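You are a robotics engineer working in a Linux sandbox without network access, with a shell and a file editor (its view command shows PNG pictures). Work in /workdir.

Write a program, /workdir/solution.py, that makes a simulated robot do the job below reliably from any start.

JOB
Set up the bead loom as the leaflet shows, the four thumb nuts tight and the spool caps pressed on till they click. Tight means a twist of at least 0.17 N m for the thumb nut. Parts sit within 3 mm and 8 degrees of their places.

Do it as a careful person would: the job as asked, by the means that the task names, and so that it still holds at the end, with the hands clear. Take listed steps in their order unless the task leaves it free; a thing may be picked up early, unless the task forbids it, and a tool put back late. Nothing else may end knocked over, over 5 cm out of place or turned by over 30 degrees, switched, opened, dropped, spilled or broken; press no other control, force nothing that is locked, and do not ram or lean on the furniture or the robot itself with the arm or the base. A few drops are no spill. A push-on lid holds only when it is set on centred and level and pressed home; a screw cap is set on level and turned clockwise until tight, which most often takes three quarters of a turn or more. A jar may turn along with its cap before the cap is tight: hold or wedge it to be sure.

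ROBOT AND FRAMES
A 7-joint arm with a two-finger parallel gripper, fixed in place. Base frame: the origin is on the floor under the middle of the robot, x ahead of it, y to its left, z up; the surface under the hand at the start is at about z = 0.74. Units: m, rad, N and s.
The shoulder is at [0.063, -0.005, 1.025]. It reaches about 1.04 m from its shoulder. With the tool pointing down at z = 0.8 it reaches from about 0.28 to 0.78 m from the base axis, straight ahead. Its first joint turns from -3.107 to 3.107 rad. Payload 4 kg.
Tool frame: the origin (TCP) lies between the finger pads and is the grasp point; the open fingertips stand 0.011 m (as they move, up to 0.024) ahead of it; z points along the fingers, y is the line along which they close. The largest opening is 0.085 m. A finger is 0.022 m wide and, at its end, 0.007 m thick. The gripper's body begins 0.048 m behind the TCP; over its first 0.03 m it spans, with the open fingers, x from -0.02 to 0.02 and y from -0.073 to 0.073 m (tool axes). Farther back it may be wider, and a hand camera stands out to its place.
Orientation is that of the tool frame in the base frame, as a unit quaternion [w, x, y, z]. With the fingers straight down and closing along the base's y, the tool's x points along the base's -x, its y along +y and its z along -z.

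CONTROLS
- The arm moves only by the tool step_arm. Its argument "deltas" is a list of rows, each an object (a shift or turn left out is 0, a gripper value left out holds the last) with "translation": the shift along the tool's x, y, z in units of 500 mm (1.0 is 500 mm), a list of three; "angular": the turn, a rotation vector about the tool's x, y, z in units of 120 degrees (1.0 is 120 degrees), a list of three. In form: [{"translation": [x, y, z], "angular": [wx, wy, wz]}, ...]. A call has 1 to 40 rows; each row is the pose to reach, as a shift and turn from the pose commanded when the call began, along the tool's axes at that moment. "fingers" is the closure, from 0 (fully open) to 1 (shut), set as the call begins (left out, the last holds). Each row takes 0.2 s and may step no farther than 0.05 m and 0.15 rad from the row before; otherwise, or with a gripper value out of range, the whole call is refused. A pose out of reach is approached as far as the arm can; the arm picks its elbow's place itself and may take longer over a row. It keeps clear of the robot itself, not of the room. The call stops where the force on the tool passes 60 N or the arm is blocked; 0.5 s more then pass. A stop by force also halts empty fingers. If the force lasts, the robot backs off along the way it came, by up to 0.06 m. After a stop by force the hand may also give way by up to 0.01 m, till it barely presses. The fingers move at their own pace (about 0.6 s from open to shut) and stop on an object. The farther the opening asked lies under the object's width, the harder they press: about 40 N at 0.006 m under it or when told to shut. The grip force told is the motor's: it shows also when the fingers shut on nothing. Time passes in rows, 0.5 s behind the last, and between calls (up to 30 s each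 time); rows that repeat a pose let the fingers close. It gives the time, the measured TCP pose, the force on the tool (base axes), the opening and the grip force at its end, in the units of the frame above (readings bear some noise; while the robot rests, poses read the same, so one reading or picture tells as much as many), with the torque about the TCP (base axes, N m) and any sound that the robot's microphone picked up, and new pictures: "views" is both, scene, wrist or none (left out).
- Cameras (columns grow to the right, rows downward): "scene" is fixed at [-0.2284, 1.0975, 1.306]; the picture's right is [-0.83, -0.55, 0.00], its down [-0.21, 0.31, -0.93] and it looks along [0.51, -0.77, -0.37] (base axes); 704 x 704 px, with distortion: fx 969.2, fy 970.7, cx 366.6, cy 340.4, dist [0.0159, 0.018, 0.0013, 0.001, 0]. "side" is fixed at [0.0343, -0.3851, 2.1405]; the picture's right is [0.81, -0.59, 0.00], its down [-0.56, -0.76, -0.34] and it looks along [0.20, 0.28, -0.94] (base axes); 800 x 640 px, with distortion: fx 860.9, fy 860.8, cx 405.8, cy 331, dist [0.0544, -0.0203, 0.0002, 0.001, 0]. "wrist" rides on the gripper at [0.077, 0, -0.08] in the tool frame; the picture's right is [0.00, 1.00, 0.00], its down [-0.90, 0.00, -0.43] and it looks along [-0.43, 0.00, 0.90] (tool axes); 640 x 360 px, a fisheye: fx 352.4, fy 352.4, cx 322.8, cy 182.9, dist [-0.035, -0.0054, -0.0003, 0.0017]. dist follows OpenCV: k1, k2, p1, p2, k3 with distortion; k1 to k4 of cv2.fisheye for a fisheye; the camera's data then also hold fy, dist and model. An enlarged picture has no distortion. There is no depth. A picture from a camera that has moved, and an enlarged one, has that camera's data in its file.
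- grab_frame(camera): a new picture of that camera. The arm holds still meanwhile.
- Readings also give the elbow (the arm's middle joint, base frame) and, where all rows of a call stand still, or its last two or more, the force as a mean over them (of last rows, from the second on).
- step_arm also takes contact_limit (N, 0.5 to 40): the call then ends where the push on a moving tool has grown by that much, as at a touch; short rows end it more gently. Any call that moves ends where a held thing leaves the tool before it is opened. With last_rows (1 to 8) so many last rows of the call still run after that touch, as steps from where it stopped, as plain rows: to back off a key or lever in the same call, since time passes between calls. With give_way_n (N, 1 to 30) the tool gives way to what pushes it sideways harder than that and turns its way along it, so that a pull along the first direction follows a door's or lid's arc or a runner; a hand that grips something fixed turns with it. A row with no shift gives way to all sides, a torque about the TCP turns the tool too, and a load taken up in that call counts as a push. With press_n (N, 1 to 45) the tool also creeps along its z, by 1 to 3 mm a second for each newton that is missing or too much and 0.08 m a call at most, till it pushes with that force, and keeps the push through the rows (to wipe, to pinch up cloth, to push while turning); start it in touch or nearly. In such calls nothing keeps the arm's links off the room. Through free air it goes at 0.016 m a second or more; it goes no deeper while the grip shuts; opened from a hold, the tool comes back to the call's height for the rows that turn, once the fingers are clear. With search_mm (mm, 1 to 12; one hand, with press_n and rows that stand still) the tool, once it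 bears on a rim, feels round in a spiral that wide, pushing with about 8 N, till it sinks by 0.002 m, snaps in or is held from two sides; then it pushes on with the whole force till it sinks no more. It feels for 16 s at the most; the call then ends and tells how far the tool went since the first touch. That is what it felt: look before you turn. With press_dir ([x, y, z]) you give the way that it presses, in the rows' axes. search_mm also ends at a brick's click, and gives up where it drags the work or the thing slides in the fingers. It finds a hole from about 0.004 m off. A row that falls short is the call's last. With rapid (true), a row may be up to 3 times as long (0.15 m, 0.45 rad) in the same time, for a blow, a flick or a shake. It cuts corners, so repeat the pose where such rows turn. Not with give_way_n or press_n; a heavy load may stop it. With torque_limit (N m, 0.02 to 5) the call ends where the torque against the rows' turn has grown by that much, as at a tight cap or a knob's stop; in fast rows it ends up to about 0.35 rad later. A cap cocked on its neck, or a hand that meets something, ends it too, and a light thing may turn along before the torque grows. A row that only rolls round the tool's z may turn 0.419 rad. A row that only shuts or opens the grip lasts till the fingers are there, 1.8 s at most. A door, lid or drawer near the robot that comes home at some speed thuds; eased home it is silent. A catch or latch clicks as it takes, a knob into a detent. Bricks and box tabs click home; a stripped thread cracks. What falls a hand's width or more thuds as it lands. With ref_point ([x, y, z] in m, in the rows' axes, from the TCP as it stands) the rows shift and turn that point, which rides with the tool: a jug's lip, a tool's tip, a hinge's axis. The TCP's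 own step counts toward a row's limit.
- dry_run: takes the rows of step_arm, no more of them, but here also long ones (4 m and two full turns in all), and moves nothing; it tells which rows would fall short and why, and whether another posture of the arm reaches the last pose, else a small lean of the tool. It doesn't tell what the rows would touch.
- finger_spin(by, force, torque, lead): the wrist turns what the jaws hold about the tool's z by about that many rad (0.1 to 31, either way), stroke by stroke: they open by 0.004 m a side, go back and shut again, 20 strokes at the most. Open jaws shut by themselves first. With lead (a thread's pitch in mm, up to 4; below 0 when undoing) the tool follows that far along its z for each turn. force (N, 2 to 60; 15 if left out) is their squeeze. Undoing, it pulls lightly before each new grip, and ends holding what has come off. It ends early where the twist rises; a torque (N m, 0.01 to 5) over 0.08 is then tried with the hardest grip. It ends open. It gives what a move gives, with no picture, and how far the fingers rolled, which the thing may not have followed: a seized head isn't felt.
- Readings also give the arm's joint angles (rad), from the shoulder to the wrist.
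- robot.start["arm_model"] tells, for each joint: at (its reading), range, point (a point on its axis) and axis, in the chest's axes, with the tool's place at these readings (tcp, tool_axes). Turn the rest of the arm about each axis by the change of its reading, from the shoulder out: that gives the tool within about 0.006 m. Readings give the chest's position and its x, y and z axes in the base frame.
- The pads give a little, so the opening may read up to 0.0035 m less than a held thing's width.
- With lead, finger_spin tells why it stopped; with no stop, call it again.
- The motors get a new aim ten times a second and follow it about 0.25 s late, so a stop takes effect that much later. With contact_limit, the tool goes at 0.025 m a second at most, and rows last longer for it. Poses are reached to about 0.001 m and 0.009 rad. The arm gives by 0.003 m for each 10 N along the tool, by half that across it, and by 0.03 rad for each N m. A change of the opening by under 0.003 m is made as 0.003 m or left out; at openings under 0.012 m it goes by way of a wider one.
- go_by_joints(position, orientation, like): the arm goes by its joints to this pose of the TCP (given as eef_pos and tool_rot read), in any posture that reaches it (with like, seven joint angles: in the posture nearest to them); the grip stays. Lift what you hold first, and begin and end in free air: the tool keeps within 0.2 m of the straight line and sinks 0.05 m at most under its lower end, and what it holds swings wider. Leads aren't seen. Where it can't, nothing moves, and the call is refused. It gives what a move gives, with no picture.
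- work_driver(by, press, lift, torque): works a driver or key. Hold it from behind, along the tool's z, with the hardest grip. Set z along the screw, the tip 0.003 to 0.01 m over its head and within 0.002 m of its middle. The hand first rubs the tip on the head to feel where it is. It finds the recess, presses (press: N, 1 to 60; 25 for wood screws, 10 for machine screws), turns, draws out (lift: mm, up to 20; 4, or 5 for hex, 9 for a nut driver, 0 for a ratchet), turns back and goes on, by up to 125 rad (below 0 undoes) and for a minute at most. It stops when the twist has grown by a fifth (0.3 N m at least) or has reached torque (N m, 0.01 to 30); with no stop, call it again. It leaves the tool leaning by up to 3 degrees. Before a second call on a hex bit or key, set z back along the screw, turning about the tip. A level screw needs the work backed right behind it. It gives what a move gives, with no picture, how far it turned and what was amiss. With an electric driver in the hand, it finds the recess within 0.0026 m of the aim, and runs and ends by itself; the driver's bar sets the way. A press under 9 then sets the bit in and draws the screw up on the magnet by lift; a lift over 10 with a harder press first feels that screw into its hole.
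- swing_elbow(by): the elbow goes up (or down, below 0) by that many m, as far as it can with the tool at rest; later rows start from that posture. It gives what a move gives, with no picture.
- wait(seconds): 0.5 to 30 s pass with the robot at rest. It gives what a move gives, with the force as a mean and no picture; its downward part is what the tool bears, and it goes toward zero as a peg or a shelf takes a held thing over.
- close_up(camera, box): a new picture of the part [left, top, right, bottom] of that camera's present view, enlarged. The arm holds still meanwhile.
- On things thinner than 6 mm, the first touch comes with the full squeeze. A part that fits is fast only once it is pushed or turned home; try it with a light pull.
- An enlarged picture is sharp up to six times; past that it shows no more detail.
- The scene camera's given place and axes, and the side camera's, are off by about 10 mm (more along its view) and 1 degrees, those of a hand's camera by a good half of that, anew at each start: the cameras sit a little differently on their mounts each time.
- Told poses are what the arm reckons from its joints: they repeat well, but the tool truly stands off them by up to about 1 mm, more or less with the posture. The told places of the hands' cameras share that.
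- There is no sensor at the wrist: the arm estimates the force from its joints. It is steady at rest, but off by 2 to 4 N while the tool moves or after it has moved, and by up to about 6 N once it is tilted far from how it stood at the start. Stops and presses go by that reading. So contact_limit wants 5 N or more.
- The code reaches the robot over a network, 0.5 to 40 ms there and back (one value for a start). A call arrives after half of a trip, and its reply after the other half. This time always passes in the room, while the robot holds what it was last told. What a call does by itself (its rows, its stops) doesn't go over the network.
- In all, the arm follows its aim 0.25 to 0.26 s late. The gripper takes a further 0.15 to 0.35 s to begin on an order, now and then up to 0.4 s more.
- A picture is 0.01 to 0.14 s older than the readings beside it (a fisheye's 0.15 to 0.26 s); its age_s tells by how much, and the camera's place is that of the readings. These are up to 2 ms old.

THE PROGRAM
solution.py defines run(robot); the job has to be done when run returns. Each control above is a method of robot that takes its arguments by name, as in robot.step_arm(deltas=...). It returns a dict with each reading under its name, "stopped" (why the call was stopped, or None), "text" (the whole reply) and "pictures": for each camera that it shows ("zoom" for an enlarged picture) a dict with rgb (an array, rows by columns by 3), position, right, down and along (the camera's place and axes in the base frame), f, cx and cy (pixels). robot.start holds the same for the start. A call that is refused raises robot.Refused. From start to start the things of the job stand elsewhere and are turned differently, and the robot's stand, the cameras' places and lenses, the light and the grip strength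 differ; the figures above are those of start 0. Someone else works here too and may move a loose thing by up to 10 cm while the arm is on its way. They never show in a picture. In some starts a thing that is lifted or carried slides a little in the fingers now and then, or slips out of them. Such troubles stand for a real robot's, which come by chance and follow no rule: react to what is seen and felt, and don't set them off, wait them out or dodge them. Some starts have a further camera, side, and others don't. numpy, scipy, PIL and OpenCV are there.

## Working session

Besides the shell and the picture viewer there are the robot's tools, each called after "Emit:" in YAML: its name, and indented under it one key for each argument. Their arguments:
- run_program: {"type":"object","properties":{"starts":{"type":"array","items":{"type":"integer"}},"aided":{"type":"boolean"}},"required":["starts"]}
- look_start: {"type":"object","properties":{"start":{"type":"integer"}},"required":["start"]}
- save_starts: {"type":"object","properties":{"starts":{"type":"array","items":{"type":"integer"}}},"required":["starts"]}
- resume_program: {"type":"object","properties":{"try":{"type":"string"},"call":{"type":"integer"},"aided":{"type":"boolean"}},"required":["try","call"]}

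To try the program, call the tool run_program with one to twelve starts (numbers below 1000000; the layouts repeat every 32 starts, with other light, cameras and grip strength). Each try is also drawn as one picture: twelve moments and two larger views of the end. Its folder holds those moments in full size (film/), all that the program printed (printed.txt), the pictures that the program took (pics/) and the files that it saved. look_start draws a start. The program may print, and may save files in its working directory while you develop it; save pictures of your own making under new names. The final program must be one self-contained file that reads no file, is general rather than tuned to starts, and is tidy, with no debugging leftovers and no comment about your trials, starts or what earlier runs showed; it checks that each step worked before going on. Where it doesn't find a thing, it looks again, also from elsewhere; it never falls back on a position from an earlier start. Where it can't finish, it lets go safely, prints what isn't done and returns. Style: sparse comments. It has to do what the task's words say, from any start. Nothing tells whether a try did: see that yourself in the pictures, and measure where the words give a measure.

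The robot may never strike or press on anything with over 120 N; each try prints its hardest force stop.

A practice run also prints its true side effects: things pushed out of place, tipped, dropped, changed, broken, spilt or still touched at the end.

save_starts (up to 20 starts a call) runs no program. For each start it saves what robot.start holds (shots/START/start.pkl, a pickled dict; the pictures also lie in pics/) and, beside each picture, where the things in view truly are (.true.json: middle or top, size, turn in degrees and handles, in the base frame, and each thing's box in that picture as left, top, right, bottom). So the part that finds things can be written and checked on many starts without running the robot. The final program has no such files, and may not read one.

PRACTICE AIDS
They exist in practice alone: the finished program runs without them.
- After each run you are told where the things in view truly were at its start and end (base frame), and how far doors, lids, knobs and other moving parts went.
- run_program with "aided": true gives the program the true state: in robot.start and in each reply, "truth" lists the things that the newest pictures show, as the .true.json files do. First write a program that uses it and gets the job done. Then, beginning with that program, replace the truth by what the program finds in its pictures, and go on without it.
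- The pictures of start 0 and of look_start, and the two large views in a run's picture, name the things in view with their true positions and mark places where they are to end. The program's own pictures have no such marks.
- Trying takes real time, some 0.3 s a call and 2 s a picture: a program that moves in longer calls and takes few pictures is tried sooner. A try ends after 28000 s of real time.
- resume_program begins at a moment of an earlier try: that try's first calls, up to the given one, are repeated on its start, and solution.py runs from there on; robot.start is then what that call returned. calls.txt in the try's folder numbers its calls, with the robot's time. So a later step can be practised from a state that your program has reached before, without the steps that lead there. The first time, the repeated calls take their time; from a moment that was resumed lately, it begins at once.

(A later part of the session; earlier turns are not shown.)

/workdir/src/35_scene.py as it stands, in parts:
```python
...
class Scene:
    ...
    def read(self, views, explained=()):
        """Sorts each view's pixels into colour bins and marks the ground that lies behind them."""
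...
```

```bash
cd /workdir; rm -rf dev/src_pre_tidy; cp -r src dev/src_pre_tidy; awk 'length>120 {print FILENAME":"FNR": "$0}' src/*.py
```

```text
src/20_shape.py:7:     'plain': [(-0.1, 0.0, 0.0, 0.36, 0.03, 0.035), (0.2, 0.02, 0.03, 0.2, 0.03, 0.04), (-0.4, 0.04, 0.05, 0.25, 0.035, 0.04)],
src/20_shape.py:8:     'wood': [(0.05, 0.185, 0.26, 0.2, 0.04, 0.06), (-0.5, 0.21, 0.28, 0.28, 0.05, 0.07), (0.3, 0.11, 0.25, 0.12, 0.05, 0.06)],
src/20_shape.py:10:     'brass': [(-0.38, 0.19, 0.57, 0.28, 0.05, 0.14), (0.3, 0.08, 0.45, 0.22, 0.09, 0.2), (0.9, 0.0, 0.0, 0.1, 0.1, 0.1)],
src/20_shape.py:92:             self.line(a - EY * half, a + EY * half, normals[k - 1], normals[k], rounding * convex, 1.0 if convex else 0.3)
src/20_shape.py:98:         self.hulls += [np.vstack([self.spokes(1, 0.4) * r + [x, y, z] for z in heights]) for x, y, r, *heights in self.drums]
src/20_shape.py:112:             inside |= (norm(points[..., :2] - [x, y]) < r + grow) & (points[..., 2] > z0 - grow) & (points[..., 2] < z1 + grow)
src/25_models.py:56:     shape.done().hulls = [np.array(list(itertools.product([0], span(-y - 4, y + 4, 30), span(-4, LEAFLET_LENGTH, 30)))) * MM]
src/30_view.py:47:         lens = np.array([[self.f, 0, self.centre[0] + PIXEL_SHIFT], [0, self.f, self.centre[1] + PIXEL_SHIFT], [0, 0, 1]])
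src/35_scene.py:34:     pixels = np.vstack([tones(cv2.resize(view.rgb, (64, 64), interpolation=cv2.INTER_AREA)).reshape(-1, 3) for view in views])
src/35_scene.py:84:         found.append((frame([*(CORNER + CELL * np.array([row, column])), TABLE], turn(EZ * yaws[row, column])), match.max()))
src/35_scene.py:141:     """Where everything is: the table's front edge, the wall, the bed, the mats, the leaflet, the loose and the fitted parts."""
src/35_scene.py:156:         things = [thing for thing in self.things if thing is not without and (near is None or norm(thing.place - near) < 0.2)]
src/35_scene.py:171:             view.ground = cv2.warpPerspective(self.grounds, view.plane(CORNER, TABLE + 4 * MM), tuple(view.size), flags=cv2.INTER_NEAREST)
src/35_scene.py:198:         grey = ~ndimage.binary_dilation(self.colour_map(views, 4, COLOURS.index('walnut')) > 0, iterations=5)[rows, 10:160]
src/35_scene.py:220:         pose = calibrate(bed_board(6.0, 0.0).done(), pose, outlines, [30, 30, 20, 20, 14, 14, 10, 10, 7, 7, 5, 3], ON_TABLE)
src/35_scene.py:223:         self.bed = calibrate(BED_SHAPE, frame([*pose[:2, 3], TABLE], pose[:3, :3]), views, [1.5, 1, 1, 0.6, 0.6, 0.4, 0.4], ON_TABLE)
src/35_scene.py:230:             others = [(kind.shape, pose @ seat) for kind, seat in self.fitted] + [(thing.shape, thing.pose) for thing in self.loose]
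src/35_scene.py:275:         self.cloth = np.minimum(0.5 * CELL * ndimage.distance_transform_edt(ndimage.binary_closing(cloth, iterations=3)), 35 * MM)
src/35_scene.py:336:             yield self.weighed(kind, fit(kind.shape, rough @ flip, views, [1.5, 1, 0.7, 0.5], prior, others, pose @ flip), views, others)
src/35_scene.py:354:         starts = [(pose, level) for merit, pose, level in guesses if merit > least] + [(hint, False)] * (hint is not None)
src/35_scene.py:355:         return self.vetted(best_of(thing for pose, level in starts for thing in self.refined(kind, pose, level, close, others)), views)
src/35_scene.py:374:             for seed, match in peaks(*matches, count, min(kind.shape.radius + 5 * MM, 35 * MM), max(0.02, 0.2 * matches[0].max())):
src/37_hunt.py:40:         maps.append(np.where(view.ground[::2, ::2] > UNSEEN, 0.4 * np.exp(-0.5 * exact ** 2) + 0.6 * np.exp(-0.5 * loose ** 2), 0.25))
src/37_hunt.py:58:         tables[view] = table, np.rint((view.project(places) - view.project(near)) / 2).astype(np.int32) @ np.int32([1, table.shape[2]])
src/37_hunt.py:67:             index = np.ravel_multi_index((way_of(ahead - pixels), rows, columns), table.shape, mode='clip').astype(np.int32)
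src/37_hunt.py:78:     density = overhead(views, 30, lambda view: cv2.blur(np.float32((edges[view] >= 0) & (view.ground != RIM)), (9, 9)), 6)
src/37_hunt.py:80:     matches = search_map(np.sqrt(density * (scene.cloth == 0)), [(*about(length, width + 8), 1)], np.arange(0, np.pi, 12 * DEG))
src/37_hunt.py:92:                   and share_inside(thing, BED_SHAPE, scene.bed) < 0.15 and not any(overlap(thing, other) for other in known)]
src/40_arm.py:69:         rise = np.arctan2(wrist[..., 2], level) - np.arctan2(self.upper * np.sin(bend), self.fore + self.upper * np.cos(bend))
src/40_arm.py:185:             count = next((k for k, s in enumerate(steps) if np.trace(s[:3, :3]) < -0.7 or norm(s[:3, 3]) > 0.48), len(steps))
src/40_arm.py:186:             reply = self.call('step_arm', deltas=[row_of(s[:3, 3], turn_of(s[:3, :3])) for s in steps[:count]], **options)
src/40_arm.py:207:         replies = [self.call('step_arm', deltas=rows) if push is None else self.bear(push, TWIST_STEP, 0.5) for _ in range(steps)]
src/55_plan.py:24:     def __init__(self, seats, travel, grips, tip, rests, settles, alike, approach=-EZ, alongs=(0,), leans=(0,), proud=0):
src/55_plan.py:46:                     [Grip(EY, 38.2, z=(-10, 10)), Grip(EZ, 22, (-12, 12), (-12, 12))], (0, 0, -3), ENDS_APART, 20, ROUND)
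src/55_plan.py:56:     ROLLER: Handling([seat_at(x, 0, CHEEK_TOP - 12, turn(EY * -90 * DEG) @ turn(EX * 90 * DEG)) for x in (-137, 137)], 16,
src/55_plan.py:57:                      [Grip(EY, 22, z=(-20, 20))], (-6, 0, 0), [(side, 0) for side in (EX, -EX, EY, -EY)], 0, EITHER_END, -EX,
src/55_plan.py:63:                   [Grip(EY, 25.8, z=(-1, 7)), Grip(EZ, 16, (-6, 6), (-6, 6))], (0, 0, -1.8), ENDS_APART, 18, ROUND, proud=5.7),
src/55_plan.py:67:                   [Grip(EY, 16, z=(-7, 4)), Grip(EZ, 14, (-4.5, 4.5), (-4.5, 4.5))], (0, 0, -3.5), ENDS_APART, 20, ROUND, proud=1.6),
src/55_plan.py:80:         self.pose, self.hold, self.width, self.opening, self.worth, self.direct = pose, hold, width, opening, worth, direct
src/55_plan.py:115:             room = np.min([self.space.room(raised(tools[free], rise * way_out(tools[free])), points) for rise in (0, 0.015, 0.04)], 0)
src/55_plan.py:167:         tips = random.choice(grip.points, count) + (x * random.uniform(-9, 9, (count, 1)) + z * random.uniform(0, 14, (count, 1))) * MM
src/55_plan.py:169:         inside = np.minimum(11 * MM - np.abs(x @ grip.points.T - dot(tips, x)[:, None]), np.minimum(depth, 37 * MM - depth))
src/55_plan.py:175:         worth = 2.5 * np.minimum(bearing, 8) / 8 - norm(tips - 8 * MM * z) / 0.04 - 3 * np.abs(dot(closing, poses[:, 2, :3]))
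src/55_plan.py:206:         keep = (np.ptp(floors, axis=1) == 0) & (free > 10 * MM) & (places[:, 0] > scene.front + 0.1) & (np.abs(places[:, 1]) < 0.6)
src/55_plan.py:211:         worth = np.minimum(free, 0.05) / 0.015 + np.minimum(room, 0.02) / 0.01 + 2 * ease - norm(places - thing.place) / 0.25
src/55_plan.py:214:         after = frames(places + 0.04 * EZ, turns(EZ, np.arctan2(-top[:, 1], -top[:, 0])) @ pointing(0, 45 * DEG * (moves == 1)))
src/55_plan.py:215:         worth += 2 * self.ease(after, 0.07) + np.minimum(self.space.room(after, hand_points(width + RELEASE)), 0.01) / 0.005
src/55_plan.py:242:         beside = sides * (extents[which] + random.uniform(2, 16, (count, 1)) * MM) + (rims[:, 2].min() + random.uniform(3, 8, (count, 1)) * MM) * EZ
src/55_plan.py:266:         heads = np.where(drags, random.uniform(0, 2 * np.pi, len(some)), np.arctan2(-offs[:, 1], -offs[:, 0]) + random.normal(0, 0.25, len(some)))
src/55_plan.py:274:         return max(zip(starts[free], ways[free], offs[free], worth + 2 * random.random(len(free))), key=lambda option: option[3], default=None)
src/55_plan.py:281:         room = np.minimum(self.space.gap(rims + moves[:, None]), 0.02).mean(1) + np.minimum(self.space.gap(ends + 0.04 * EZ), 0.05) / 3
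src/55_plan.py:295:         leans = random.normal(size=(count, 3)) * [6, 4, 0] - EY * random.uniform(0, 45, (count, 1)) * (random.random((count, 1)) < 0.5)
src/55_plan.py:296:         rots = turn(EZ * azimuth) @ turns(leans * DEG, np.ones(count)) @ turns(EZ, random.uniform(-np.pi, np.pi, count)) @ pointing(0)
src/55_plan.py:302:         rows = np.maximum(norm(tools[:, :3, 3] - arm.tool[:3, 3]) / ROW_SHIFT, np.abs(joints - arm.joints)[:, 4:].max(1) / ROW_TURN)
src/55_plan.py:322:             rise[blocked] += step * (self.space.room(poses[blocked], points, (under - rise - step)[blocked]) < needed[blocked])
src/60_job.py:112:                  for side, first in ((1, 62 * DEG), (-1, rightmost)) for azimuth in np.linspace(first, -side * 40 * DEG, 6)]
src/60_job.py:174:             thing = scene.confirm(kind, [shifted(scene.bed @ seat, rise * MM * EZ) for rise in (0, 2.5, 5)], views, scene.solids())
src/60_job.py:185:                 hidden = np.any([shape.hides(apply(inv(pose), eye), apply(inv(pose), marks), 0) for shape, pose in others], 0)
src/60_job.py:195:         homes = [home for seat in self.open_seats(kind) for home in [scene.bed @ seat] if norm(home[:3, 3] - thing.place) < 8 * MM]
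src/60_job.py:231:             rough = [fitted(tool @ pad @ frame([x, 0, z], turn(EY * pitch)) @ inv(pad) @ held.pose, [2, 1.3, 0.8]) for x, z, pitch in SLIDES]
src/60_job.py:252:         pose = fit(shape, grasp.pose, [view], [2, 1.5, 1, 0.7, 0.5], looseness([1.5 * MM, 1.5 * MM, 0.6 * MM], 0.01), others)
src/60_job.py:334:         circles = [lever @ frame([size * np.cos(phase), size * np.sin(phase), -2.5 * MM], turn(EZ * 2 * DEG * np.sin(1.5 * phase)))
src/60_job.py:488:         for plan in (lambda planner, thing: thing.kind is kind and planner.fitting_grasp(thing, self.open_seats(kind)), Planner.moving_grasp):
```

```bash
cd /workdir; cat src/*.py > /tmp/all.py; python3 - <<'E'
import ast,collections,re
src=open('/tmp/all.py').read()
t=ast.parse(src)
loads=collections.Counter()
for n in ast.walk(t):
    if isinstance(n,ast.Name) and isinstance(n.ctx,ast.Load): loads[n.id]+=1
    if isinstance(n,ast.Attribute) and isinstance(n.ctx,ast.Load): loads[n.attr]+=1
for n in ast.walk(t):
    if isinstance(n,(ast.FunctionDef,ast.ClassDef)) and not loads[n.name] and not n.name.startswith('__'): print('unused def',n.name)
    if isinstance(n,ast.Attribute) and isinstance(n.ctx,ast.Store) and not loads[n.attr]: print('unused attr',n.attr,n.lineno)
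for n in t.body:
    if isinstance(n,ast.Assign):
        for x in ast.walk(n):
            if isinstance(x,ast.Name) and isinstance(x.ctx,ast.Store) and not loads[x.id]: print('unused global',x.id)
for f in ast.walk(t):
    if isinstance(f,ast.FunctionDef):
        l={x.id for x in ast.walk(f) if isinstance(x,ast.Name) and isinstance(x.ctx,ast.Load)}
        s={x.id for x in ast.walk(f) if isinstance(x,ast.Name) and isinstance(x.ctx,ast.Store)}|{a.arg for a in f.args.args}
        u=s-l-{'_','self'}
        if u: print(f.name,f.lineno,u)
E
```

```text
seeds 976 {'match'}
```

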